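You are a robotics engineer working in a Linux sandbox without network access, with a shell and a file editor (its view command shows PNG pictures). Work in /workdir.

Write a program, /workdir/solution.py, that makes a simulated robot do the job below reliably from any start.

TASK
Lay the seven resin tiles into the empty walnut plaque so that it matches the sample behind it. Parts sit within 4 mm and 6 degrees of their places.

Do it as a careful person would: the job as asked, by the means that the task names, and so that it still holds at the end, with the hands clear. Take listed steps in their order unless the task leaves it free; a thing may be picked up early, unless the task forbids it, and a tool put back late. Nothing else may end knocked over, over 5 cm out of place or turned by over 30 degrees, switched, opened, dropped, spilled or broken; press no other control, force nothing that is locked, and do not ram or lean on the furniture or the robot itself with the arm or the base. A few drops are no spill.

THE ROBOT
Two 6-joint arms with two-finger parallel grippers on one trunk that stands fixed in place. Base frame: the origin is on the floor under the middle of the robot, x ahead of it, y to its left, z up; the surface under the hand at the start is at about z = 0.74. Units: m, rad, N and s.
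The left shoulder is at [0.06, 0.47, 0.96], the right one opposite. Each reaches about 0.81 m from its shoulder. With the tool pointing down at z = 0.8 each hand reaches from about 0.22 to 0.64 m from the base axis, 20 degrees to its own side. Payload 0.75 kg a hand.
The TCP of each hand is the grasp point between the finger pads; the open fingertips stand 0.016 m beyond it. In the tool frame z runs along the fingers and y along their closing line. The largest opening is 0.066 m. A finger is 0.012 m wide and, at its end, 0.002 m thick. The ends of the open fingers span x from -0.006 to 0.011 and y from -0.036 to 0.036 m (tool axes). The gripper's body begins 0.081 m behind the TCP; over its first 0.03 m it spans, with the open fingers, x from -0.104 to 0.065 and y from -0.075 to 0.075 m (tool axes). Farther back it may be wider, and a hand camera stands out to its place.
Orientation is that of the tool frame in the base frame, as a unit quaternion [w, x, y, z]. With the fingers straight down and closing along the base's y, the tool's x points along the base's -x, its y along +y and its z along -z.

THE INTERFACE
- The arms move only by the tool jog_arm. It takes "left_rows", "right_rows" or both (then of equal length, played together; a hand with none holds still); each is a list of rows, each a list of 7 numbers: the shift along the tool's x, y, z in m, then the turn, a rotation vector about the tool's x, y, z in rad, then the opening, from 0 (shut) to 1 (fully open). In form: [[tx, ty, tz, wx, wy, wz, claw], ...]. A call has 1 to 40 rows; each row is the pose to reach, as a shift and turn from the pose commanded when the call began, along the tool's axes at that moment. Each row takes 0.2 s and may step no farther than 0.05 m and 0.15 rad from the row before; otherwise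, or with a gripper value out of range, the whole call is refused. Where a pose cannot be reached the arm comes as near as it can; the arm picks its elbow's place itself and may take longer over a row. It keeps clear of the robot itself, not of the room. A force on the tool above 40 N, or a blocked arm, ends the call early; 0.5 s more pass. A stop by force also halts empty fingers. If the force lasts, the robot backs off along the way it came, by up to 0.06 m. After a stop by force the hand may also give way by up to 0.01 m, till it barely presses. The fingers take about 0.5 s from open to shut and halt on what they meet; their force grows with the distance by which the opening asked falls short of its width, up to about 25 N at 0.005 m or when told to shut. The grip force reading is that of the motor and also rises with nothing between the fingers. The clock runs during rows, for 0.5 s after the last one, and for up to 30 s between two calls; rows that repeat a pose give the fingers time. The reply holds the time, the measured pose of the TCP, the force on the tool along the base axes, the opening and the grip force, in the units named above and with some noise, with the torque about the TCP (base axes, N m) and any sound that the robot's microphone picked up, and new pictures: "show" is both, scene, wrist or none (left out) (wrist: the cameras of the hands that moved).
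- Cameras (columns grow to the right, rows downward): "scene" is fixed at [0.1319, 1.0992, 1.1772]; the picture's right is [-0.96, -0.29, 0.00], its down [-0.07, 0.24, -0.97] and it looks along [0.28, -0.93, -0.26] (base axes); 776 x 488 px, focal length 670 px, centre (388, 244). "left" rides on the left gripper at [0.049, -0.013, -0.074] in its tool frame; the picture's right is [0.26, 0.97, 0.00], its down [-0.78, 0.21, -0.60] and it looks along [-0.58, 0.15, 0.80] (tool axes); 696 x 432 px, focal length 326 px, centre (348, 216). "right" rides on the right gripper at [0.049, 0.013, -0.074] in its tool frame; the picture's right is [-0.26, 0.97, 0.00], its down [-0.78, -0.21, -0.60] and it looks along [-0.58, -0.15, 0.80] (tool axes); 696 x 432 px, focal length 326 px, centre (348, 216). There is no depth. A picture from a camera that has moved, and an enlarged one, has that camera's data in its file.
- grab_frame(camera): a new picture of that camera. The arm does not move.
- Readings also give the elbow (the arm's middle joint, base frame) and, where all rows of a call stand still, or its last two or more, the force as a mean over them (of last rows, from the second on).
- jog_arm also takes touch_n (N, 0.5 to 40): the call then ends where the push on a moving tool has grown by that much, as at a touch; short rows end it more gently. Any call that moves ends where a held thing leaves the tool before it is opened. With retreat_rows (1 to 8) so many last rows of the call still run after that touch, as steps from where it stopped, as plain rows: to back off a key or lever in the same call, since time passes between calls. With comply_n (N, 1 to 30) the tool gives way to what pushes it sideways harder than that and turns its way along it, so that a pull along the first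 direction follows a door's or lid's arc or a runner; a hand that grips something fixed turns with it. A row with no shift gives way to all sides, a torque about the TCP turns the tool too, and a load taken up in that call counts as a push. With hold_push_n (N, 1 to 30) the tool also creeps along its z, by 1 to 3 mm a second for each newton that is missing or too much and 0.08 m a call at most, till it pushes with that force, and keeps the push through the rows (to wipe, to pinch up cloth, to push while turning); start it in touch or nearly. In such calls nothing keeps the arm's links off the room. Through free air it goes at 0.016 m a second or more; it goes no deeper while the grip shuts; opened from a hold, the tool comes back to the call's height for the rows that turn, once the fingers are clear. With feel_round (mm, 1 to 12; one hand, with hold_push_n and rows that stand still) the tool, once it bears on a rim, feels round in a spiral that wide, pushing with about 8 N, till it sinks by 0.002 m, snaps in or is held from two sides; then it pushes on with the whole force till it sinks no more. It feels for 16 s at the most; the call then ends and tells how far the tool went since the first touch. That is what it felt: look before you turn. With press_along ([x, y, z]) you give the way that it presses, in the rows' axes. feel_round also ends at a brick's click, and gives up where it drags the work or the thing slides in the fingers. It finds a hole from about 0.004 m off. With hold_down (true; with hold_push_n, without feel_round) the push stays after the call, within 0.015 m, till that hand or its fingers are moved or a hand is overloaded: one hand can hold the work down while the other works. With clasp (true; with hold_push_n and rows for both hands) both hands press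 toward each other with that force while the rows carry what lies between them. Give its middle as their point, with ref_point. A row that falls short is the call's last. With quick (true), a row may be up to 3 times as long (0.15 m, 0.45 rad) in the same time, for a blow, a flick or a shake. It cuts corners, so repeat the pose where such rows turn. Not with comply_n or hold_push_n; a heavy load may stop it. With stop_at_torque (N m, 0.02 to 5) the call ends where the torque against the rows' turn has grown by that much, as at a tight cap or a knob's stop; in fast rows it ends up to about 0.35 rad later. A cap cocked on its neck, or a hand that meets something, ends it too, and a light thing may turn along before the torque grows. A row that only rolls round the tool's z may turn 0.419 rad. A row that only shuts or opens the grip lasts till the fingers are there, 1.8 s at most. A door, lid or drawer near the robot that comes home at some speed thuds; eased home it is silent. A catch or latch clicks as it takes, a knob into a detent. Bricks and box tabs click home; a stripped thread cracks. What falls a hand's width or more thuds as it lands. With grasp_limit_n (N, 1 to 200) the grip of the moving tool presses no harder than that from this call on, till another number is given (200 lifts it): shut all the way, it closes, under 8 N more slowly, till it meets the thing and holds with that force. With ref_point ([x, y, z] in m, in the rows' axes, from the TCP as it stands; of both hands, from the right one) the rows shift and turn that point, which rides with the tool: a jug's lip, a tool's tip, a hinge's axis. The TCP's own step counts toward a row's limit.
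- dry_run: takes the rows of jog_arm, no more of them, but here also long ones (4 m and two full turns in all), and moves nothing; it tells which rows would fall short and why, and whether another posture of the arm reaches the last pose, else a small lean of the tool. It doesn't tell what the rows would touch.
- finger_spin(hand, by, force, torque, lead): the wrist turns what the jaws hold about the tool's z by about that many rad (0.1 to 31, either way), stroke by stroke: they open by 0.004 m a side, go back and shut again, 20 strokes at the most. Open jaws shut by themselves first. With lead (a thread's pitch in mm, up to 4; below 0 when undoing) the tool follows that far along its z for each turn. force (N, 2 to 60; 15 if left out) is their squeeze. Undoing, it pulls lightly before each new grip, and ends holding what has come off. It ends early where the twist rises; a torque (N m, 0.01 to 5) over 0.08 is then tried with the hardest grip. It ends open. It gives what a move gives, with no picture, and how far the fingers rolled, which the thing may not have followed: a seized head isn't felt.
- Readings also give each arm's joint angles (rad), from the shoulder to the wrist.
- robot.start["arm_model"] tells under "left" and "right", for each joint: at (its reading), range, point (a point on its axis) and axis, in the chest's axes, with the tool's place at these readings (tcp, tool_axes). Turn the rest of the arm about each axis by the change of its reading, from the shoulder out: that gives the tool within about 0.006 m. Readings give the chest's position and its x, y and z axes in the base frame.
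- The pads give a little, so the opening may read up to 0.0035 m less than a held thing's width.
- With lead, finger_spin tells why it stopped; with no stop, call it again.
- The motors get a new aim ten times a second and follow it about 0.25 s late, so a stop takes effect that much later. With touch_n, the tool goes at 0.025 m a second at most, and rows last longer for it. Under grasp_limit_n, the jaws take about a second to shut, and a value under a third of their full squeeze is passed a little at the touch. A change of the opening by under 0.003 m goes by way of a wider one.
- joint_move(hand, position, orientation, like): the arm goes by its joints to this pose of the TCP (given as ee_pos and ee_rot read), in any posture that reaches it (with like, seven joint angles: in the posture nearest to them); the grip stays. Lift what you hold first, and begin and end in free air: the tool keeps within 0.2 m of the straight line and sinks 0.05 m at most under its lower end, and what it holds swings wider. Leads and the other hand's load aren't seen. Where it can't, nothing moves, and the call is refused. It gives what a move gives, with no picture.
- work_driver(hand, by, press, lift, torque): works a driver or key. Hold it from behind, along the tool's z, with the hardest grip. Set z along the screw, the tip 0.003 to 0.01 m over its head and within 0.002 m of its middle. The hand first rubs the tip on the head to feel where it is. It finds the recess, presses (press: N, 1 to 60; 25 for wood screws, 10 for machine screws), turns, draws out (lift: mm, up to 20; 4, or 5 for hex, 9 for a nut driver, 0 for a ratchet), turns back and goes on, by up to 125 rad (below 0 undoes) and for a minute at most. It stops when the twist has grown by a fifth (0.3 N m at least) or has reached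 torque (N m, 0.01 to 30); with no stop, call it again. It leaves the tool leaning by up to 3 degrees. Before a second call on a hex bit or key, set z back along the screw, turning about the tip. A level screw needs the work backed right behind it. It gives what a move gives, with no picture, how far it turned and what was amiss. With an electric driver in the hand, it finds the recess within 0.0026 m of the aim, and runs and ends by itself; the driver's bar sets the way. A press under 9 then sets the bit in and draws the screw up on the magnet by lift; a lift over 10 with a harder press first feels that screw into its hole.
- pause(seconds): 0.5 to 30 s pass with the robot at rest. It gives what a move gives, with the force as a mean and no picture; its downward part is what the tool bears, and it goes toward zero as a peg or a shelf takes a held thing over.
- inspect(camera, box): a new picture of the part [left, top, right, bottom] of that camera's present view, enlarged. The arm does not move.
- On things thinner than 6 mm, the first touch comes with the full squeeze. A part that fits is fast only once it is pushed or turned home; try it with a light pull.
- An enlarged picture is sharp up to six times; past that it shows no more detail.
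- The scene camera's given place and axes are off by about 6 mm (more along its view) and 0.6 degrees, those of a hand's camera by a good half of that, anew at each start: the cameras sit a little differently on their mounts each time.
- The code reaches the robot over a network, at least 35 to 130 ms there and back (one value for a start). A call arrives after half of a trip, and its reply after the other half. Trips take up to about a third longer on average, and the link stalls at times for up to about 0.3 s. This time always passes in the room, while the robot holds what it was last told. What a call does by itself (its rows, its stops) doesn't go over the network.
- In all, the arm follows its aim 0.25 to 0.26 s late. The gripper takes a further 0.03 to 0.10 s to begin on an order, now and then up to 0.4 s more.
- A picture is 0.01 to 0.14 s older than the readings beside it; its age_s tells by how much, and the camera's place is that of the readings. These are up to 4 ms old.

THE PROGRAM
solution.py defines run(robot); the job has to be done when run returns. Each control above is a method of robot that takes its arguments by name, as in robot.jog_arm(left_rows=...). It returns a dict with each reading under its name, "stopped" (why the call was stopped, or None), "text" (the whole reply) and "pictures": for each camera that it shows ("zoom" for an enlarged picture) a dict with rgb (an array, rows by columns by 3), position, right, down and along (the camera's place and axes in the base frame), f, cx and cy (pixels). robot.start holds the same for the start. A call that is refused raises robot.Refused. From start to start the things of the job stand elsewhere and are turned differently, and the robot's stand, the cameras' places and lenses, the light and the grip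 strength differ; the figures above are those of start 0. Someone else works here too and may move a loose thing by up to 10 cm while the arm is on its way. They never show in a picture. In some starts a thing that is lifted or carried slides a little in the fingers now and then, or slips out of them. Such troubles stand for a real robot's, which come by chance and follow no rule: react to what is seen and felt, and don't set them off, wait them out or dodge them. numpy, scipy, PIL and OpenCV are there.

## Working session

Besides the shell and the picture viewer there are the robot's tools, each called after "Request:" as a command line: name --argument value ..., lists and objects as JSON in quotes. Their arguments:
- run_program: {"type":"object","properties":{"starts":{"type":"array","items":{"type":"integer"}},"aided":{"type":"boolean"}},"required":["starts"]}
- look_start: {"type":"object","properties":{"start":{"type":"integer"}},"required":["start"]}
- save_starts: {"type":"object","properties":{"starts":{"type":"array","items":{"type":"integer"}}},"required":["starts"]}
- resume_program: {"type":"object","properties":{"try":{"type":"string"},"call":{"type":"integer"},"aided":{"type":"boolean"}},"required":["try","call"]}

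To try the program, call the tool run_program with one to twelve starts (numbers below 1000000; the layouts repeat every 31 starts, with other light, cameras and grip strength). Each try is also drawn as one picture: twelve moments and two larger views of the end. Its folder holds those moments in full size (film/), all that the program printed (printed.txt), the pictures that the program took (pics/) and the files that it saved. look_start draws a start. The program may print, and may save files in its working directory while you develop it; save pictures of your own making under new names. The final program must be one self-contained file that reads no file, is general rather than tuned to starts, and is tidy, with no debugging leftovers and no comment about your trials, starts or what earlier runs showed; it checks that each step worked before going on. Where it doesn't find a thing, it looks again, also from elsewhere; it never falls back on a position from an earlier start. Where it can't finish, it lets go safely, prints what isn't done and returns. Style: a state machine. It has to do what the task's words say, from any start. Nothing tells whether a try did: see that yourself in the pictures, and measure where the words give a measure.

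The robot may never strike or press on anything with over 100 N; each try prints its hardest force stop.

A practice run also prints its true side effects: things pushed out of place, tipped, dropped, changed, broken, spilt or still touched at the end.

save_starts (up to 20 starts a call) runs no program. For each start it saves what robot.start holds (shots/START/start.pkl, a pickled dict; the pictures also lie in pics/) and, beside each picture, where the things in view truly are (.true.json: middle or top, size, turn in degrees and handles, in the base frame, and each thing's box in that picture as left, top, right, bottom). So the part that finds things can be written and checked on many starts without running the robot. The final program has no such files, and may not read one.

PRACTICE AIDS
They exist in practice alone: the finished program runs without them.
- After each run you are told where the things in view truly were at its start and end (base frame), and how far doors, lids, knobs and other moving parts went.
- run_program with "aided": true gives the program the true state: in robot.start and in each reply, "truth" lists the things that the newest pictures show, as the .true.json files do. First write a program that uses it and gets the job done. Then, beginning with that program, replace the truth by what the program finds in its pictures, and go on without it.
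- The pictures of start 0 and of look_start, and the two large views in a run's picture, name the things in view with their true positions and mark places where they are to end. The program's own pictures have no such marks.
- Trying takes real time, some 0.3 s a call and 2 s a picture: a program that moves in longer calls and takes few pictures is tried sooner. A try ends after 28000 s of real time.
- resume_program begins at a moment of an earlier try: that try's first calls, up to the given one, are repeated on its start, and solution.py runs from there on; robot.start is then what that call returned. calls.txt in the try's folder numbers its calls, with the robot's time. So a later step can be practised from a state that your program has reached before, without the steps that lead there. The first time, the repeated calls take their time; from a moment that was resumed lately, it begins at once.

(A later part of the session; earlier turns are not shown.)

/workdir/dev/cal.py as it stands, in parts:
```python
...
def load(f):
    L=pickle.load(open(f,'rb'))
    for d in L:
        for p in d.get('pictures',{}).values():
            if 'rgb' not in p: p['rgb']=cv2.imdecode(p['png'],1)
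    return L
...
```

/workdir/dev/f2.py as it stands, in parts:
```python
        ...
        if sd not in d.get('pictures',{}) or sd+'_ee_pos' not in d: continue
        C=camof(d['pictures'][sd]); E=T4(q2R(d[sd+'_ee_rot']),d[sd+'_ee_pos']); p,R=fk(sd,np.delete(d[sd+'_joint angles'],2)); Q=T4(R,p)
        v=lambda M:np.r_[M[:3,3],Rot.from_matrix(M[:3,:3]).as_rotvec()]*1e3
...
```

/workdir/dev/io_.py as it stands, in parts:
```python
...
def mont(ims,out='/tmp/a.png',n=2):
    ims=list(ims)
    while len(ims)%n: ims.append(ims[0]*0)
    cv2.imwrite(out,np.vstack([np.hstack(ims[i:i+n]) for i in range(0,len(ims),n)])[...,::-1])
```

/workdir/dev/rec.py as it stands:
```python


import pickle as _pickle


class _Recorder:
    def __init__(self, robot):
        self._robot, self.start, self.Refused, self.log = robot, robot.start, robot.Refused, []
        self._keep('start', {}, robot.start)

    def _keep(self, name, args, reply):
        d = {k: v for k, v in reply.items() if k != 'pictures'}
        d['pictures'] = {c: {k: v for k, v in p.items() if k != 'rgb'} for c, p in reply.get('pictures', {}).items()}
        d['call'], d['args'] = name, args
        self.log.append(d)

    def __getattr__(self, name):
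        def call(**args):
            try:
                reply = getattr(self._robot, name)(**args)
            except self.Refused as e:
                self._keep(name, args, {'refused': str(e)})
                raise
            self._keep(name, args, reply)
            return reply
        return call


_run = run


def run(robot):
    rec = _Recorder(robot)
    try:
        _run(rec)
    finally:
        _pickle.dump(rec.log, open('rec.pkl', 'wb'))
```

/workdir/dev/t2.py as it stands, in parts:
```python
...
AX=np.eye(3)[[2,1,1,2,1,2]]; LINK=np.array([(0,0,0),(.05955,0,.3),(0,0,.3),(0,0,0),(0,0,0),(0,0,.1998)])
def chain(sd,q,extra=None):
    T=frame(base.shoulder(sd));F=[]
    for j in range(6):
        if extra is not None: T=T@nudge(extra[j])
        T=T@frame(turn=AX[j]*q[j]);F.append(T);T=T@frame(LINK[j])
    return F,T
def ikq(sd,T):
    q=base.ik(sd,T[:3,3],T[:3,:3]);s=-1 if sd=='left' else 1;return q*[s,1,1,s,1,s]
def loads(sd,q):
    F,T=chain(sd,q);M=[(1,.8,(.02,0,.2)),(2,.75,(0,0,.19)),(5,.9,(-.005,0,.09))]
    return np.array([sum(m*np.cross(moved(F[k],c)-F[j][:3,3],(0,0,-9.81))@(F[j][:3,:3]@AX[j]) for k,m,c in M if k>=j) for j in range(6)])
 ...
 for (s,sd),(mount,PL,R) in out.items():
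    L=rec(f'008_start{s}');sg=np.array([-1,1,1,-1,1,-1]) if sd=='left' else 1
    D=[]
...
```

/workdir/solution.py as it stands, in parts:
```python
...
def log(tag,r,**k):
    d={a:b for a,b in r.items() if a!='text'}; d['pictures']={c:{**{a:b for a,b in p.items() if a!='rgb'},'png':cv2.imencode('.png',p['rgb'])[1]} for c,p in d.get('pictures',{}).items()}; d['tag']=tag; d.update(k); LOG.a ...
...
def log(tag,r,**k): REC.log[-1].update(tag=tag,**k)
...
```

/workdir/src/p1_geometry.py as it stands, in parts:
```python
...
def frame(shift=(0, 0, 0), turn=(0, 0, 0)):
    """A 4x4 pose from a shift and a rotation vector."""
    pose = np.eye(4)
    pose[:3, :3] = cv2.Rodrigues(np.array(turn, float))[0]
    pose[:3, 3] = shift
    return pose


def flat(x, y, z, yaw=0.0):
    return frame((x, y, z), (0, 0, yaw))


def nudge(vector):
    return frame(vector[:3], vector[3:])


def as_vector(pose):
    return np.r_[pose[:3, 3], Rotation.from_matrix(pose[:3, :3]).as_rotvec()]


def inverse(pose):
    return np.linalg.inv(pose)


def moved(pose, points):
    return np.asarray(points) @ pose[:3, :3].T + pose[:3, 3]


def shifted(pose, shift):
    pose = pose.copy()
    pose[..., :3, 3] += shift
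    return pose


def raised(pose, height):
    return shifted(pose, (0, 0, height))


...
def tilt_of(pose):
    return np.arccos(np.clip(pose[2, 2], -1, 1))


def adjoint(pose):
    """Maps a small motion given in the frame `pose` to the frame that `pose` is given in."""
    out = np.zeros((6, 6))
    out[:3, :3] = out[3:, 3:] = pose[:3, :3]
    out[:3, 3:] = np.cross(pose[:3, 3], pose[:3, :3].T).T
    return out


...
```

```bash
cd /workdir/dev; cat > t3.py <<'E'
from t2 import *
A={}
for s in (1,5,8,11):
    L=rec(f'008_start{s}')
    for sd in ('left','right'):
        sg=np.array([-1,1,1,-1,1,-1]) if sd=='left' else 1
        X=[];prev=None
        for d in L:
            if d.get('side')!=sd: continue
            q=np.delete(d[sd+'_joint angles'],2)*sg;c=d['cq']*sg
            if prev is not None: X.append((q-c,loads(sd,q),q-prev[0],c-prev[1],np.full(6,d['tag']=='step'),q))
            prev=q,c
        A[s,sd]=np.array(X)
for j in range(6):
    for k,X in A.items():
        e,l,dq,dc,st,q=X[:,:,j].T; m=abs(dq)>.006
        M=np.c_[l,np.sign(dq),np.sign(dq)*abs(l),np.ones(len(l))]
        c=np.linalg.solve(M[m].T@M[m]+np.eye(4)*1e-3,M[m].T@e[m]);r=(e-M@c)*1e3
        print(j,k,'load %.2f..%.2f'%(l.min(),l.max()),c*1e3,'rms big %.1f step %.1f'%(r[m&(st==0)].std(),r[m&(st==1)].std()))
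im=np.full((800,1500,3),255,np.uint8)
for j in range(6):
    X=np.vstack(list(A.values()));e,l,dq,dc,st,q=X[:,:,j].T
    if j in (0,5): l=np.clip(dq,-.1,.1)
    u=(l-l.min())/np.ptp(l)*460+20+500*(j%3);v=200-e/abs(e).max()*190+400*(j//3)
    cv2.line(im,(500*(j%3),200+400*(j//3)),(500*(j%3)+490,200+400*(j//3)),(0,0,0))
    for a,b,d,s_ in zip(u,v,dq,st): cv2.circle(im,(int(a),int(b)),2,(255,0,0) if d>.006 else (0,0,255) if d<-.006 else (150,150,150),-1 if s_ else 1)
    cv2.putText(im,'%d max %.0f x %.2f..%.2f'%(j,abs(e).max()*1e3,l.min(),l.max()),(500*(j%3)+20,400*(j//3)+15),0,.5,(0,0,0))
mont([im],n=1)
E
python3 t3.py
```

```text
0 (1, 'left') load 0.00..0.00 [ 0.   -3.99  0.   -2.14] rms big 3.6 step 3.7
0 (1, 'right') load 0.00..0.00 [ 0.   -3.47  0.    0.65] rms big 2.4 step 2.3
0 (5, 'left') load 0.00..0.00 [ 0.   -1.35  0.    0.47] rms big 4.0 step 3.0
0 (5, 'right') load 0.00..0.00 [ 0.   -2.18  0.   -0.06] rms big 3.4 step 2.3
0 (8, 'left') load 0.00..0.00 [ 0.   -3.81  0.    0.93] rms big 3.5 step 2.5
0 (8, 'right') load 0.00..0.00 [ 0.   -2.97  0.    0.01] rms big 2.6 step 2.5
0 (11, 'left') load 0.00..0.00 [ 0.   -3.2   0.    0.58] rms big 2.8 step 2.6
0 (11, 'right') load 0.00..0.00 [ 0.   -2.95  0.    0.48] rms big 3.2 step 1.3
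1 (1, 'left') load 4.87..10.28 [  3.39  -8.07  -0.54 -17.19] rms big 4.7 step 5.7
1 (1, 'right') load 4.78..10.54 [  3.81  -5.89  -0.96 -25.66] rms big 6.8 step 7.1
1 (5, 'left') load 4.80..10.19 [  4.66 -13.03  -0.27 -22.32] rms big 6.5 step 6.0
1 (5, 'right') load 4.78..10.38 [  4.47  -2.96  -1.11 -29.36] rms big 5.8 step 4.7
1 (8, 'left') load 4.83..10.72 [  3.32  -8.96  -0.37 -17.29] rms big 7.0 step 7.1
1 (8, 'right') load 4.78..9.83 [  5.62 -15.89   0.35 -38.17] rms big 4.9 step 5.4
1 (11, 'left') load 4.80..10.35 [  3.76 -10.75  -0.26 -22.47] rms big 5.3 step 5.1
1 (11, 'right') load 4.82..10.19 [  4.37 -16.54   0.33 -27.85] rms big 4.5 step 6.1
2 (1, 'left') load 3.33..4.28 [ -7.17 -10.21   0.84  20.82] rms big 9.8 step 11.7
2 (1, 'right') load 3.50..4.41 [-18.41   4.77  -2.81  72.81] rms big 12.7 step 13.9
2 (5, 'left') load 3.26..4.32 [  9.88 -30.37   5.34 -28.53] rms big 10.9 step 10.8
2 (5, 'right') load 3.50..4.33 [  2.69   6.85  -3.46 -14.2 ] rms big 10.7 step 12.2
2 (8, 'left') load 3.50..4.48 [-2.1  28.96 -8.53 -2.69] rms big 14.0 step 14.1
2 (8, 'right') load 3.28..4.21 [-11.75 -41.88   9.31  40.4 ] rms big 9.7 step 11.7
2 (11, 'left') load 3.42..4.41 [ -4.39 -29.3    5.09  13.01] rms big 9.8 step 10.5
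2 (11, 'right') load 3.18..4.36 [ -9.09 -22.55   3.95  31.66] rms big 9.8 step 13.0
3 (1, 'left') load -0.18..0.32 [18.45  0.56 -6.16 -2.07] rms big 5.8 step 4.1
3 (1, 'right') load -0.34..0.29 [-4.03 -2.29 -0.25  4.7 ] rms big 4.8 step 4.5
3 (5, 'left') load -0.25..0.28 [ 2.76 -2.04  8.66 23.95] rms big 4.7 step 5.0
3 (5, 'right') load -0.26..0.27 [-4.4   0.03 -9.09  5.11] rms big 5.1 step 4.7
3 (8, 'left') load -0.24..0.28 [-1.29 -3.87 16.77 -4.89] rms big 4.2 step 4.1
3 (8, 'right') load -0.42..0.19 [-6.74 -1.46 -0.91 -6.56] rms big 6.2 step 5.0
3 (11, 'left') load -0.27..0.37 [-2.13 -1.26 -4.23 -4.92] rms big 5.0 step 3.2
3 (11, 'right') load -0.41..0.25 [-11.87  -0.52  -5.99   1.25] rms big 6.4 step 2.7
4 (1, 'left') load -0.28..0.34 [12.52 -1.18 -0.55  6.38] rms big 6.8 step 6.2
4 (1, 'right') load -0.28..0.39 [ 16.23   2.95 -18.33   1.17] rms big 5.9 step 7.0
4 (5, 'left') load -0.28..0.36 [ 2.16 -1.41 -0.13  0.47] rms big 6.4 step 4.8
4 (5, 'right') load -0.36..0.33 [-2.2  -0.41 -4.78  3.7 ] rms big 6.8 step 6.6
4 (8, 'left') load -0.28..0.43 [ 5.31 -0.65 -7.02  7.56] rms big 7.3 step 7.3
4 (8, 'right') load -0.28..0.29 [  9.98   1.33 -16.16   5.98] rms big 6.4 step 6.6
4 (11, 'left') load -0.27..0.39 [ 8.61 -1.01 -0.85  2.94] rms big 6.8 step 6.0
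4 (11, 'right') load -0.38..0.42 [ 13.23   2.62 -16.34   1.87] rms big 5.9 step 6.8
5 (1, 'left') load -0.00..0.00 [-22.89  -5.09  -4.77  -1.14] rms big 5.7 step 4.4
5 (1, 'right') load -0.00..0.00 [-11.64  -7.22 -14.09  -2.27] rms big 4.3 step 5.5
5 (5, 'left') load -0.00..0.00 [132.01  -6.51   7.35  -5.13] rms big 5.8 step 5.4
5 (5, 'right') load -0.00..0.00 [ 17.26  -6.43 -28.15  -1.74] rms big 4.7 step 4.3
5 (8, 'left') load -0.00..0.00 [-31.78  -3.98  10.59   2.56] rms big 5.4 step 3.8
5 (8, 'right') load -0.00..0.00 [-9.67 -5.42 -3.61  1.91] rms big 5.1 step 5.5
5 (11, 'left') load -0.00..0.00 [-42.01  -5.41   9.92   3.19] rms big 5.0 step 2.9
5 (11, 'right') load -0.00..0.00 [-22.95  -5.42   1.98  -1.05] rms big 5.5 step 7.0
```

View /tmp/a.png

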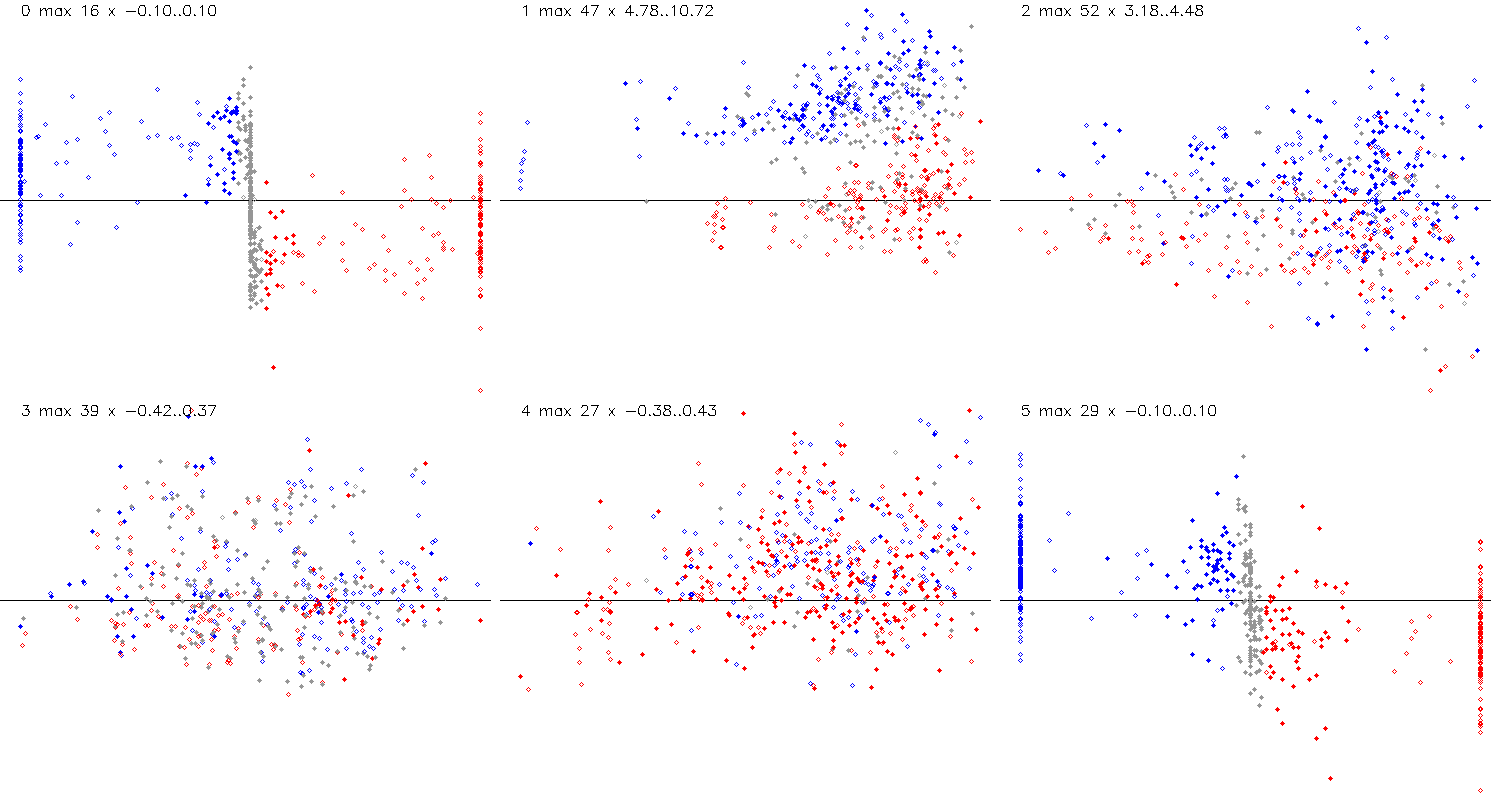

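```bash
cd /workdir/dev; cat > t4.py <<'E'
from t2 import *
def jac(sd,q):
    F,T=chain(sd,q);a=np.array([F[j][:3,:3]@AX[j] for j in range(6)])
    return np.c_[np.cross(a,T[:3,3]-np.array([f[:3,3] for f in F])),a].T
L=rec('008_start1');sd='right';sg=1;prev=None;n=0
for d in L:
    if d.get('side')!=sd: continue
    q=np.delete(d[sd+'_joint angles'],2)*sg;c=d['cq']*sg
    tau=jac(sd,q).T@np.r_[d[sd+'_ft_force'],d[sd+'_torque']]
    if prev is not None and n>22: print(d['tag'][:4],'q2 %.2f'%c[2],'e',((q-c)*1e3).round(),'dq',((q-prev)*1e3).round(),'tau',tau)
    prev=q;n+=1
    if n>56: break
print(d['text'])
E
python3 t4.py
```

```text
step q2 1.18 e [-1. 17. 18.  8. -8. -8.] dq [  0. -40.  -5.  -2.  59.   0.] tau [-0.09  3.06  1.97  0.04  0.15  0.  ]
plaq q2 0.85 e [ 6. -7. 11. -1.  5. -6.] dq [ -89.  194. -336.  566. -178.  518.] tau [ 2.19  1.59  4.47 -0.44  3.97 -0.16]
step q2 0.78 e [-2. -7. 13.  3.  1. -6.] dq [  0.  19. -64.  -9.  32.  34.] tau [ 2.32  1.72  4.8  -0.25  4.34 -0.11]
purp q2 1.42 e [ 5. 14.  7. 20. -9. -1.] dq [-192. -284.  633. -506.  -26. -758.] tau [ 0.18 -0.27 -4.13  0.3  -2.88  0.18]
step q2 1.39 e [ 7. 18. 15. 16. -2.  3.] dq [-13. -11. -22.  -4.  52. -10.] tau [0.66 2.87 1.96 0.42 0.18 0.19]
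teal q2 1.27 e [ 0. -3. -4. 10.  8.  7.] dq [ 299.   66. -145.  -45.   35.  -49.] tau [-0.19  1.32  4.5   0.16  2.98  0.14]
step q2 1.25 e [ 1. -2. -6. 10. 10.  6.] dq [  0.   2. -21.   0.  21.  -2.] tau [-0.22  1.76  4.54  0.16  2.9   0.16]
plaq q2 0.99 e [-3. -0. -3.  2. 13. 13.] dq [  180.   224.  -255.  -297.  -522. -3805.] tau [-1.18  0.69  4.08  0.29  3.16  0.2 ]
step q2 1.03 e [ -4.  32. -25.   4.  16.   2.] dq [ 3. -4. 23. -5. -4.  0.] tau [ 0.39  0.38 -3.76 -0.22 -2.99 -0.06]
blue q2 0.91 e [  5.  -2.   8.  11.   4. -12.] dq [-560.   12.  -87.  794.  470. 4426.] tau [ 1.    0.78  2.87 -0.38  2.5  -0.17]
step q2 0.86 e [ 4.  6. -9. 14. 12. -6.] dq [  0.   4. -72.  -7.  61.  34.] tau [ 2.34  2.37  5.07 -0.22  4.09 -0.09]
plaq q2 1.26 e [ -1.  20.  -5.  13.   7. -11.] dq [ 324. -302.  407. -153. -527.  774.] tau [-0.8   0.76 -3.52  0.05 -2.63 -0.07]
step q2 1.28 e [  1.  22. -11.  10.   8.  -5.] dq [ 0. -7.  8.  0. -2.  2.] tau [-0.41  0.51 -3.62  0.17 -2.58 -0.04]
plaq q2 1.14 e [  2. -13.  17.  -3.   1.  11.] dq [  27.  248. -111.  256.   -7. -471.] tau [-0.01 -0.09  2.52 -0.29  1.87  0.07]
step q2 1.12 e [  7. -10.  11.   1.   3.   2.] dq [  0.   2. -28.  -8.  23.   3.] tau [ 1.16  0.42  3.33 -0.23  2.35 -0.01]
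plaq q2 0.77 e [-5. 27.  1.  1.  3.  5.] dq [  228.   -18.  -355.  -856.   454. -4651.] tau [ 0.04  2.72  1.27  0.36 -0.1   0.15]
step q2 0.67 e [ -5.  14.  27.  -4. -10.   8.] dq [  9. -12. -75.   2.  85. -19.] tau [-0.14  3.28  2.11  0.24  0.52  0.09]
plaq q2 0.99 e [  7. -15.   7.   4.   2.   9.] dq [ -61.  110.  302.  -45. -635.  -87.] tau [ 1.35 -2.23 -2.17  0.22 -1.    0.17]
step q2 1.06 e [-2. 18.  2.  5.  3. -5.] dq [  0.  -9.  65. -21. -23.  17.] tau [ 0.06  0.47 -3.79 -0.29 -2.74 -0.04]
plaq q2 1.17 e [ 2. 21.  0.  2. -6.  3.] dq [ -18. -286.  103.  139.  304. -105.] tau [ 1.31  0.44 -2.07  0.22 -1.93  0.06]
step q2 1.16 e [-8. 21.  6.  2. -3. -0.] dq [  0. -23.   0.   0.  33.   0.] tau [-0.46  1.7  -0.78 -0.13 -1.31  0.  ]
plaq q2 0.83 e [-0. -3.  1.  3.  9.  8.] dq [   0.  185. -337.   60.   61. -148.] tau [-0.49  2.19  5.11  0.13  3.94  0.08]
step q2 0.83 e [-6. -0. -2.  7.  7. -2.] dq [ 4.  0.  0. -2.  0.  2.] tau [-1.59  0.85  2.99 -0.29  2.48 -0.11]
plaq q2 0.63 e [  0.   9. -23.   8.  21. -12.] dq [ 126.  293. -220. -255.    4.  471.] tau [-2.13  1.81  4.52  0.04  4.41 -0.05]
step q2 0.66 e [ -1.  34. -24.   4.  12.  -3.] dq [  0. -22.  28.   0.   8.   2.] tau [ 2.13 -1.46 -4.66 -0.05 -4.77 -0.03]
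plaq q2 0.68 e [ 4. 30. -6.  3.  8.  3.] dq [-147.  -30.   38.  320.  211. -400.] tau [ 0.37  1.68 -0.8   0.12 -1.77  0.09]
step q2 0.62 e [ 2. 21. 15.  3. -2.  0.] dq [-14. -24. -36.   5.  62. -23.] tau [ 0.57  2.58  0.71  0.21 -0.67  0.09]
plaq q2 1.29 e [ -7.  24. -13.   3.  10.  -6.] dq [  59. -388.  637. -184. -625.   70.] tau [ 0.44 -0.15 -4.09 -0.19 -2.67 -0.03]
step q2 1.22 e [-3. 25. -3.  0.  9.  6.] dq [  0. -14. -58.  27.  78. -29.] tau [-0.38  4.    2.77  0.19  0.73  0.06]
plaq q2 0.91 e [ -6.   2.  -7.   7.   6. -17.] dq [  63.  295. -316. -245.  124.  450.] tau [-2.17  1.36  4.32  0.14  3.42 -0.07]
step q2 0.81 e [-7.  1. -7.  5.  3. -8.] dq [   0.   44. -101.   20.   47.  -25.] tau [-1.81  1.62  4.4   0.21  3.66  0.07]
plaq q2 0.90 e [ 3. 19. -5. -3. -1.  7.] dq [ -80. -133.   93.  338.   65. -551.] tau [ 0.93 -0.65 -4.58  0.08 -4.03  0.08]
step q2 0.95 e [-2. 21. -9.  2.  3.  3.] dq [  0. -61.  47.   4.  16.   0.] tau [ 0.74 -0.86 -4.93 -0.05 -4.17  0.  ]
plaq q2 0.70 e [ -2. -15.  23.   4.  -4.  -3.] dq [  75.  141. -222. -281.  139.  550.] tau [-1.96  2.04  4.94  0.13  4.42 -0.1 ]
time_s: 259.9
left_ee_pos: [0.3018, 0.3487, 0.9697]
left_ee_rot: [-0.215, 0.002, 0.977, -0.004]
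left_ft_force: [-0.1, 0.0, -0.5]
left_mean force: [0.36, 0.07, -0.2]
left_torque: [-0.01, 0.0, -0.03]
left_finger_gap: 0.0659
left_grasp_force: 0.0
left_joint angles: [0.353, 0.024, 0.0, 1.913, 0.152, 1.611, 0.325]
left_elbow: [0.1217, 0.4474, 1.2596]
right_ee_pos: [0.4994, 0.0138, 0.9237]
right_ee_rot: [-0.028, 0.955, 0.098, 0.279]
right_ft_force: [-13.5, -19.7, -1.9]
right_mean force: [-12.52, -18.49, -2.04]
right_torque: [0.06, -0.01, 0.15]
right_finger_gap: 0.0659
right_grasp_force: 0.1
right_joint angles: [0.946, 0.888, 0.0, 0.719, -0.415, 1.129, -2.3]
right_elbow: [0.2162, -0.2493, 1.1019]
right joints allow a turn about the tool's z of: [5.236, -0.698]
chest position: [-0.0, -0.0002, 0.96]
chest axes: [[1.0, 0.0, 0.0], [0.0, 1.0, 0.0], [0.0, 0.0, 1.0]]
```

```bash
cd /workdir/dev; cat > t5.py <<'E'
from t2 import *
for s in (1,5,8,11):
    L=rec(f'008_start{s}')
    for sd in ('left','right'):
        sg=np.array([-1,1,1,-1,1,-1]) if sd=='left' else 1
        X=[];prev=None;dr=np.zeros(6)
        for d in L:
            if d.get('side')!=sd: continue
            q=np.delete(d[sd+'_joint angles'],2)*sg;T=np.eye(4);T[:3,:3]=d['cR'];T[:3,3]=d['cp']
            if prev is not None: X.append((q,T,loads(sd,q),np.sign(q-prev),abs(q-prev)>.006,d['tag']=='step'))
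            prev=q
        E0=frame(L[0][sd+'_ee_pos'])
        def res(x): return np.array([((q-ikq(sd,E0@nudge(x[:6])@inverse(E0)@T))-x[6:12]*l+dr*(x[12:18] if st else x[18:24]))*m for q,T,l,dr,m,st in X])*1e3
        r=least_squares(lambda x:np.r_[res(x).ravel(),x*100],np.zeros(24),x_scale=.01)
        R=res(r.x);M=np.array([x[4] for x in X])
        print(s,sd,*(r.x*1e3).round(1).reshape(4,6),'rms',np.sqrt((R**2).sum(0)/M.sum(0)).round(1))
        if s==1: print(R[:,2].round())
L=pickle.load(open('cal18b.pkl','rb'));prev=None
for d in L[30:72]:
    if 'cq' not in d: continue
    sd=d['side'];q=np.delete(d[sd+'_joint angles'],2)
    if prev is not None: print(d['tag'],d['time_s'],'dc',((d['cq']-prev[1])*1e3).round(),'e',((q-d['cq'])*1e3).round())
    prev=q,d['cq']
E
python3 t5.py
```

```text
1 left [ -0.6  -0.6   6.7 -10.8 -12.5  -1.6] [ 0.   2.5  1.  19.2 10.6 -1.7] [ 6.3 15.   7.5  2.3  0.3  5.8] [ 3.5 13.3  8.6  1.3  2.5  6.1] rms [3.4 5.1 9.9 3.4 6.3 4.7]
[  2.  -2. -10.  -7.   0.  -2.   2.  -5.  -0.  11. -16.  11.   6.   1.   3.  11.   2.  -8.   5.  22.  21.  -1.  -0.  -4. -15.  16.   2.  -6.  -8. -15.  -0.  10.  -0.  -4.  -6.  -1.   4.  -1.  -0.
  14.  10. -16. -13.   8.   0.  -1.   3.  19.  18.   7.   0.  12.   0.  -0.  -1.  -7.  -0.   2. -11. -11.  -0. -17.  -0.  -1.  -1. -18. -17.   0.  -2.   6.   0.  -4.]
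1 right [ -1.   -0.2  11.2  20.9 -16.1   0.2] [-0.   3.   1.4 17.  11.2 -1.7] [ 5.  15.3 10.3  2.4  1.6  4.2] [ 3.7 15.2  5.5  2.4  1.   7.9] rms [ 2.3  6.8 13.1  2.7  6.5  4.1]
[ -8.   8.  10.  -3. -16.   3.  11.  -5.  -0.  14.  17.  19.  29. -18.  -4.  -7.  -9.   7.   4.  11.   5.   6.   0.   9.   7.  11.   3.  -9. -15.  -4. -11.   3. -19.  -1.  -1.  14.   3.   1.  23.
  18.  16.   6.   0.  -1.   0. -15.  -2.   9.  16.  -7. -13.  -7. -10.   4.   4.  26. -16.   7.  -2.  -8.  -1. -39. -36. -21. -13.   1.]
5 left [ -1.3   1.4   9.6  10.3 -20.4   1.1] [-0.   3.7  1.8 17.4  3.4  6.3] [ 3.6 16.1 10.6  1.6  3.6  6.3] [ 1.5 14.7  8.6  0.5  0.5  5.5] rms [ 3.1  6.1 10.7  3.   6.2  4. ]
5 right [ -0.2  -0.2  10.3  19.5 -17.1   1.5] [-0.   3.   2.4  9.4 -1.   1.1] [ 2.8 13.5 10.5  1.5  2.4  6.9] [ 2.4 14.   7.3  1.4  1.5  6.2] rms [ 3.2  5.4 10.1  3.8  6.2  4.2]
8 left [  0.6  -0.3   9.  -17.3 -11.8  -1.3] [ 0.   2.6  1.   3.2  6.4 -0.2] [ 6.1 14.4  7.8  0.7  2.2  4.2] [ 3.7 12.4  8.5  2.4  2.8  4.7] rms [ 3.1  7.2 13.8  3.4  7.1  4.5]
8 right [  2.    0.5   8.3   6.8 -21.6  -1.3] [ 0.   2.3  2.8 13.8 11.9 -1.2] [ 3.7 12.1  3.8  3.2 -1.   4.8] [ 2.7 13.4  7.6  1.1  1.9  6.4] rms [2.6 5.1 9.4 2.7 5.8 4.9]
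11 left [ -0.3   0.1  10.4 -20.  -14.9   0.7] [ 0.   2.9  1.8 12.9  2.5 -0.9] [ 5.1 14.3 11.6  1.5  2.8  6.6] [ 2.9 13.5  9.8  1.8  1.5  5.7] rms [2.5 4.9 8.7 2.7 5.5 4.2]
11 right [  1.    1.3   9.7  19.2 -21.   -0.7] [ 0.   2.7  3.2 16.9 10.4 -2.3] [ 4.4 14.3  9.7  2.5  3.1  6.4] [ 2.8 14.6  7.4  1.3  0.9  6.2] rms [2.9 4.3 9.1 2.4 5.9 4. ]
step 44.5 dc [   0.   63.   53.   35. -111.  -47.] e [  1.   0. -23.   0.  19.   4.]
wait 46.3 dc [0. 0. 0. 0. 0. 0.] e [  1.   1. -23.   1.  17.   4.]
wait 47.9 dc [0. 0. 0. 0. 0. 0.] e [  1.   1. -21.   1.  17.   4.]
wait 49.5 dc [0. 0. 0. 0. 0. 0.] e [  1.   3. -21.   1.  17.   4.]
step 50.5 dc [ -2.   6. -12.  -0.   7.  -1.] e [ 1. -1. -8.  2. 10.  2.]
step 51.3 dc [ -2.   6. -13.  -0.   7.  -1.] e [ 3. -3. -1.  2. 10.  3.]
step 52.1 dc [ -2.   7. -13.  -0.   7.  -1.] e [ 1. -0. -2.  2. 10.  4.]
step 53.0 dc [ -2.   7. -13.  -0.   7.  -1.] e [  4.   3. -10.   2.  13.   4.]
step 53.8 dc [ -2.   7. -13.  -0.   7.  -0.] e [ 3.  2. -3.  3. 10.  5.]
step 54.6 dc [ 2. -7. 13.  0. -7.  0.] e [  1.   9. -19.   1.  15.   4.]
step 55.5 dc [ 2. -7. 13.  0. -7.  1.] e [ -2.  16. -23.  -3.  13.   4.]
step 56.3 dc [ 2. -7. 13.  0. -7.  1.] e [ -4.  22. -22.  -3.  11.   3.]
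step 57.1 dc [ 2. -6. 13.  0. -7.  1.] e [ -7.  29. -17.  -3.  10.   2.]
step 58.0 dc [ 2. -6. 12.  0. -7.  1.] e [ -4.  33. -19.  -4.  12.  -0.]
step 58.8 dc [ 2. -6. 12.  0. -6.  1.] e [ -4.  34. -23.  -4.  11.  -1.]
step 59.6 dc [ 2. -6. 12.  0. -6.  1.] e [ -4.  33. -22.  -4.  13.  -2.]
step 60.4 dc [ 2. -6. 12.  0. -6.  1.] e [ -4.  33. -19.  -4.  10.  -3.]
step 61.3 dc [ 2. -6. 12.  0. -6.  1.] e [ -5.  32. -19.  -4.  11.  -4.]
step 62.1 dc [ 2. -6. 12.  0. -6.  1.] e [ -6.  33. -24.  -4.  13.  -5.]
step 63.0 dc [ -2.   6. -12.  -0.   6.  -1.] e [ -4.  28. -12.  -4.   7.  -4.]
step 63.8 dc [ -2.   6. -12.  -0.   6.  -1.] e [-1. 20. -3. -4.  8. -1.]
step 64.6 dc [ -2.   6. -12.  -0.   6.  -1.] e [ 1. 13. -2. -4.  8.  0.]
step 65.5 dc [ -2.   6. -12.  -0.   6.  -1.] e [ 4.  7. -3. -4.  6.  1.]
step 66.3 dc [ -2.   6. -12.  -0.   6.  -1.] e [ 5.  1. -5. -4. 10.  2.]
step 67.2 dc [-3. -6. 11.  4. -4. -6.] e [  6.   7. -18.  -6.  11.   6.]
step 68.0 dc [-3. -6. 11.  4. -4. -6.] e [  4.  14. -17.  -5.  11.   4.]
step 68.9 dc [-3. -5. 11.  4. -4. -6.] e [  6.  20. -21.  -5.  11.   7.]
step 69.7 dc [-3. -5. 11.  4. -4. -7.] e [  5.  23. -21.  -4.  12.   7.]
step 70.5 dc [-3. -5. 10.  4. -4. -7.] e [  6.  28. -20.  -6.  12.   8.]
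step 71.4 dc [  3.   5. -10.  -4.   4.   7.] e [  2.  23. -10.  -1.   6.   2.]
step 72.2 dc [  3.   5. -11.  -4.   4.   7.] e [-1. 18. -2. -2.  8. -2.]
step 73.1 dc [  3.   5. -11.  -4.   4.   6.] e [-4. 12.  0. -1.  5. -4.]
step 73.9 dc [  3.   6. -11.  -4.   4.   6.] e [-5.  7.  3. -1.  4. -6.]
step 74.7 dc [  3.   6. -11.  -4.   4.   6.] e [-4.  1.  2. -2.  7. -5.]
step 75.6 dc [  3.   6. -11.  -4.   5.   6.] e [-5. -1. -1. -2.  7. -5.]
step 76.4 dc [  3.   6. -11.  -4.   5.   6.] e [-4. -2. -2. -3.  8. -2.]
step 77.2 dc [  3.   6. -12.  -4.   5.   6.] e [-7. -0.  1.  1.  7. -5.]
step 78.1 dc [  3.   6. -12.  -4.   5.   6.] e [-6.  1. -3. -1.  9. -7.]
step 78.9 dc [  3.   6. -12.  -4.   5.   6.] e [-7. -4.  2. -0.  6. -7.]
step 79.8 dc [-3. -6. 12.  4. -5. -6.] e [ -3.   5. -12.  -4.  11.   0.]
step 80.6 dc [-3. -6. 12.  4. -5. -6.] e [  0.  11. -24.  -5.  12.   7.]
```

```bash
cd /workdir/src; cat > p3_arm.py <<'E'


# ---------------------------------------------------------------- the arms

JOINT_AXES = np.eye(3)[[2, 1, 1, 2, 1, 2]]
LINKS = np.array([(0, 0, 0), (0.05955, 0, 0.3), (0, 0, 0.3), (0, 0, 0), (0, 0, 0), (0, 0, 0.1998)])
JOINT_LOW = np.array([-3.0, -1.75, 0.1, -3.0, 0.2, -3.0])
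JOINT_HIGH = np.array([3.0, 1.21, 3.05, 3.0, 2.17, 3.0])
REACH = 0.601                   # shoulder to wrist
MASSES = ((1, 0.8, (0.02, 0, 0.2)), (2, 0.75, (0, 0, 0.19)), (5, 0.9, (-0.005, 0, 0.09)))   # link, kg, centre
DROOP = np.array([0, 2.8, 2.0, 14, 8, 0]) * 1e-3            # rad that a joint gives per N m of weight
STICTION = np.array([4.5, 14.5, 9, 2, 2, 5.5]) * 1e-3       # rad by which a joint trails its command
TIPS = frame((3 * MM, 0, 16 * MM))                          # the middle between the fingertips, from the TCP
FULL_GAP = 66 * MM


class Interrupted(Exception):
    """The robot ended a move early."""


def pointing(position, heading, lean):
    """A fingertip pose: the camera's side faces `heading`, and the hand leans back from it by `lean`."""
    return flat(*position, heading) @ frame(turn=(0, np.pi - lean, 0))


def heading_of(tips):
    return np.arctan2(tips[0, 1], -tips[1, 1])


class Arm:
    """One arm: its kinematics, the errors of its readings, and moves that allow for droop and friction."""

    # Joint offsets, bending under load, the stand's pose, the hand's pose.
    ERROR_SPREAD = np.array([15, 15, 15, 40, 30, 35, 0, 0.7, 1.5, 5, 5, 0,
                             3, 3, 3, 4, 4, 3, 0.6, 0.6, 0.6, 4, 4, 4]) * 1e-3

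    def __init__(self, robot, side):
        self.robot, self.side = robot, side
        self.sign = 1 if side == "left" else -1
        self.shoulder = np.array([0.06, 0.47 * self.sign, 0.96])
        self.errors = np.zeros(len(self.ERROR_SPREAD))
        self.bias = np.zeros(6)
        self.opening = FULL_GAP
        self.read(robot.start)
        self.command = self.tcp
        picture = robot.start["pictures"][side]
        axes = Rotation.from_matrix(np.transpose([picture["right"], picture["down"], picture["along"]]))
        self.mount = inverse(self.tcp @ TIPS) @ frame(picture["position"], axes.as_rotvec())

    def links(self, joints):
        """The frame of each link, and the TCP's."""
        poses, pose = [], frame(self.shoulder)
        for axis, angle, link in zip(JOINT_AXES, joints, LINKS):
            poses.append(pose @ frame(turn=axis * angle))
            pose = shifted(poses[-1], poses[-1][:3, :3] @ link)
        return np.array(poses), pose

    def jacobian(self, joints, point):
        poses = self.links(joints)[0]
        axes = np.einsum("jab,jb->ja", poses[:, :3, :3], JOINT_AXES)
        return np.c_[np.cross(axes, point - poses[:, :3, 3]), axes].T

    def loads(self, joints):
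        """The torque that the arm's weight puts on each joint."""
        poses = self.links(joints)[0]
        return sum(-9.81 * mass * self.jacobian(joints, moved(poses[link], centre))[2] * (np.arange(6) <= link)
                   for link, mass, centre in MASSES)

    def solve(self, tcp):
        """Joint angles for a TCP pose, drawn in to what the arm reaches, and the reach that it asks for."""
        wrist = tcp[:3, 3] - tcp[:3, :3] @ LINKS[5] - self.shoulder
        upper, fore, crook = np.linalg.norm(LINKS[1]), LINKS[2, 2], np.arctan2(LINKS[1, 0], LINKS[1, 2])
        reach = np.linalg.norm(wrist)
        span = min(reach, REACH)
        bend = np.arccos((span ** 2 - upper ** 2 - fore ** 2) / (2 * upper * fore))
        waist = np.arctan2(wrist[1], wrist[0])
        lift = np.arccos(wrist[2] / span) - np.arctan2(fore * np.sin(bend), upper + fore * np.cos(bend))
        rest = (flat(0, 0, 0, waist) @ frame(turn=(0, lift + bend, 0))).T @ tcp
        return np.array([waist, lift - crook, bend + crook, np.arctan2(rest[1, 2], rest[0, 2]),
                         tilt_of(rest), np.arctan2(rest[2, 1], -rest[2, 0])]), reach

    def tips_at(self, joints):
        """Where the fingertips truly are at these joint readings."""
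        offset, bending, stand, hand = self.errors.reshape(4, 6)
        return nudge(stand) @ self.links(joints + offset + bending * self.loads(joints))[1] @ TIPS @ nudge(hand)

    def joints_for(self, tips):
        """The joint readings at which the fingertips truly have this pose."""
        offset, bending, stand, hand = self.errors.reshape(4, 6)
        joints = self.solve(nudge(-stand) @ tips @ nudge(-hand) @ inverse(TIPS))[0]
        return joints - offset - bending * self.loads(joints)

    def error_effects(self):
        """How the hand moves in the base frame with each of the errors."""
        turns = self.jacobian(self.joints, np.zeros(3))
        return np.c_[turns, turns * self.loads(self.joints), np.eye(6), adjoint(self.tips)]

    @property
    def tips(self):
        return self.tips_at(self.joints)

    def read(self, reply):
        """Take in a reply; the TCP's reading refines the coarser joint angles."""
        self.gap = reply[f"{self.side}_finger_gap"]
        self.picture = reply.get("pictures", {}).get(self.side)
        turn = Rotation.from_quat(np.roll(reply[f"{self.side}_ee_rot"], -1)).as_rotvec()
        self.tcp = frame(reply[f"{self.side}_ee_pos"], turn)
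        joints = np.delete(reply[f"{self.side}_joint angles"], 2) * np.where(JOINT_AXES[:, 2], -self.sign, 1)
        tcp = self.links(joints)[1]
        weights = np.array([3, 3, 3, 0.7, 0.7, 0.7])
        miss = np.r_[self.tcp[:3, 3] - tcp[:3, 3], as_vector(self.tcp @ inverse(tcp))[3:]] * weights
        slope = self.jacobian(joints, tcp[:3, 3]) * weights[:, None]
        self.joints = joints + np.linalg.solve(slope.T @ slope + np.eye(6), slope.T @ miss)

    def reset(self, tips):
        """Go to a pose by the joints, which also makes the robot's commanded pose known."""
        tcp = tips @ inverse(TIPS)
        joints = self.solve(tcp)[0]
        self.command = self.links(joints)[1]
        self.bias[:] = 0
        self.read(self.robot.joint_move(
            hand=self.side, position=self.command[:3, 3].tolist(),
            orientation=np.roll(Rotation.from_matrix(self.command[:3, :3]).as_quat(), 1).tolist(),
            like=np.insert(joints * np.where(JOINT_AXES[:, 2], -self.sign, 1), 2, 0).tolist()))

    def line(self, start, end, step):
        """Poses along a straight line, turning about the vertical the way that the wrist allows."""
        change = self.joints_for(end) - self.joints_for(start)
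        swing = heading_of(end) - heading_of(start)
        swing += 2 * np.pi * np.round((change[0] - change[5] - swing) / (2 * np.pi))
        rest = as_vector(inverse(start) @ flat(0, 0, 0, -swing) @ end)[3:]
        way = end[:3, 3] - start[:3, 3]
        count = int(max(np.linalg.norm(way) / step, np.hypot(swing, np.linalg.norm(rest)) / 0.11)) + 1
        poses = []
        for part in np.arange(1, count + 1) / count:
            poses.append(flat(0, 0, 0, part * swing) @ start @ frame(turn=part * rest))
            poses[-1][:3, 3] = start[:3, 3] + part * way
        return poses

    def move(self, *goals, step=30 * MM, look=False):
        """Take the fingertips through these poses, leading each joint by what droop and friction cost it."""
        poses = [pose for a, b in zip((self.tips, *goals), goals) for pose in self.line(a, b, step)]
        path = np.array([self.joints] + [self.joints_for(pose) for pose in poses])
        drag = np.clip(np.diff(path, axis=0) / 5e-4, -1, 1)
        aims = [joints - self.bias - DROOP * self.loads(joints) + STICTION * way
                for joints, way in zip(path, [drag[0], *drag])]
        aims = [self.solve(self.links(np.clip(aim, JOINT_LOW, JOINT_HIGH))[1])[0] for aim in aims]
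        self.send([self.links(aim)[1] for aim in aims + aims[-1:]], look)
        self.bias = np.clip(self.bias + self.joints - path[-1], -0.03, 0.03)

    def settle(self, goal, across=0.6 * MM, up=1.2 * MM, tries=5):
        """Repeat a move till the readings agree with it."""
        for _ in range(tries):
            miss = self.tips[:3, 3] - goal[:3, 3]
            turn = np.linalg.norm(as_vector(inverse(goal) @ self.tips)[3:])
            if np.hypot(*miss[:2]) < across and abs(miss[2]) < up and turn < 20 * across:
                return True
            self.move(goal, step=10 * MM)
        return False

    def grip(self, opening, look=False):
        self.opening = np.clip(opening, 0, FULL_GAP)
        self.send([self.command] * 2, look)

    def send(self, commands, look):
        """Play TCP poses as rows, with no step too long for a row."""
        queue, last = [], self.command
        for command in commands:
            change = as_vector(inverse(last) @ command)
            count = int(max(np.linalg.norm(change[:3]) / 0.048, np.linalg.norm(change[3:]) / 0.125)) + 1
            queue += [last @ nudge(change * part / count) for part in range(1, count + 1)]
            last = command
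        while queue:
            batch, queue = queue[:16], queue[16:]
            rows = [[*as_vector(inverse(self.command) @ pose).tolist(), float(self.opening / FULL_GAP)]
                    for pose in batch]
            reply = self.robot.jog_arm(**{f"{self.side}_rows": rows}, show="wrist" if look and not queue else "none")
            self.command = batch[-1]
            self.read(reply)
            if reply["stopped"]:
                raise Interrupted(reply["stopped"])
E
cd ..; python3 - <<'E'
s=open('src/p3_arm.py').read()
s=s.replace("return flat(*position, heading) @ frame(turn=(0, np.pi - lean, 0))","return flat(*position, heading + np.pi) @ frame(turn=(0, np.pi + lean, 0))")
open('src/p3_arm.py','w').write(s)
s=open('dev/rec.py').read()
s=s.replace('''    try:
        _run(rec)
    finally:''','''    global _REC
    _REC = rec
    import contextlib, traceback
    try:
        with open('out.txt', 'w') as f, contextlib.redirect_stdout(f):
            _run(rec)
    finally:
        print(''.join(l for l in open('out.txt') if not l.startswith('#'))[-700:])''')
open('dev/rec.py','w').write(s)
E
cat src/p[123]*.py > solution.py; cat >> solution.py <<'E'
def run(robot):
    np.set_printoptions(precision=1,suppress=True,linewidth=200)
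    arms=[Arm(robot,s) for s in ('left','right')]
    def rep(a,tag,g):
        print('#',a.side,tag,_REC.log[-1]['time_s'],'miss',(a.tips[:3,3]-g[:3,3])*1e3,'turn',as_vector(inverse(g)@a.tips)[3:]*1e3,'bias',a.bias*1e3,'e',(a.joints-a.solve(a.command)[0])*1e3)
    for a in arms:
        g=pointing((.3,.35*a.sign,.96),np.pi,25*DEG); a.reset(g); rep(a,'reset',g)
    for a in arms:
        for P,h,t in (((.55,0.02),-40,33),((.48,.25),170,0)):
            g=pointing((P[0],P[1]*a.sign,.83),h*DEG*a.sign,t*DEG)
            a.move(raised(g,.03)); rep(a,'far',raised(g,.03))
            for k in range(4):
                for i in range(4): a.move(g,step=.01); rep(a,'hover',g)
                a.move(raised(g,-.01),step=(.003,.01)[k%2]); rep(a,'DOWN ',raised(g,-.01))
                if k==0:
                    for i in range(3): a.read(robot.pause(seconds=2)); rep(a,'wait',raised(g,-.01))
                a.move(raised(g,.02),step=.01); rep(a,'up   ',raised(g,.02))
        a.move(pointing((.3,.35*a.sign,.96),np.pi,25*DEG))
E
cat dev/rec.py >> solution.py
```

```text
(no output)
```

Request:
run_program --starts '[18]' --aided true

```text
start 18: the program ran to its end; ended at 217 s after 124 calls; force stops 0; side effects: none; picture: runs/009_start18/film.png
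truly, at the start (base frame, m): green inlay tile middle [0.458, 0.189, 0.758], turned -60.0 degrees; pink inlay tile middle [0.486, 0.289, 0.758], turned -165.0 degrees; orange inlay tile middle [0.57, 0.193, 0.758], turned -25.0 degrees; white inlay tile middle [0.598, 0.283, 0.758], turned -50.0 degrees; teal inlay tile middle [0.468, -0.205, 0.758], turned -170.0 degrees; purple inlay tile middle [0.503, -0.319, 0.758], turned -40.0 degrees; blue inlay tile middle [0.587, -0.218, 0.758], turned -55.0 degrees; empty walnut plaque middle [0.532, -0.01, 0.758], turned -90.0 degrees; inlay work board middle [0.672, -0.01, 0.748], turned -90.0 degrees
truly, at the end (base frame, m): green inlay tile middle [0.458, 0.189, 0.758], turned -60.0 degrees; pink inlay tile middle [0.486, 0.289, 0.758], turned -165.0 degrees; orange inlay tile middle [0.57, 0.193, 0.758], turned -25.0 degrees; white inlay tile middle [0.598, 0.283, 0.758], turned -50.0 degrees; teal inlay tile middle [0.468, -0.205, 0.758], turned -170.0 degrees; purple inlay tile middle [0.503, -0.319, 0.758], turned -40.0 degrees; blue inlay tile middle [0.587, -0.218, 0.758], turned -55.0 degrees
```

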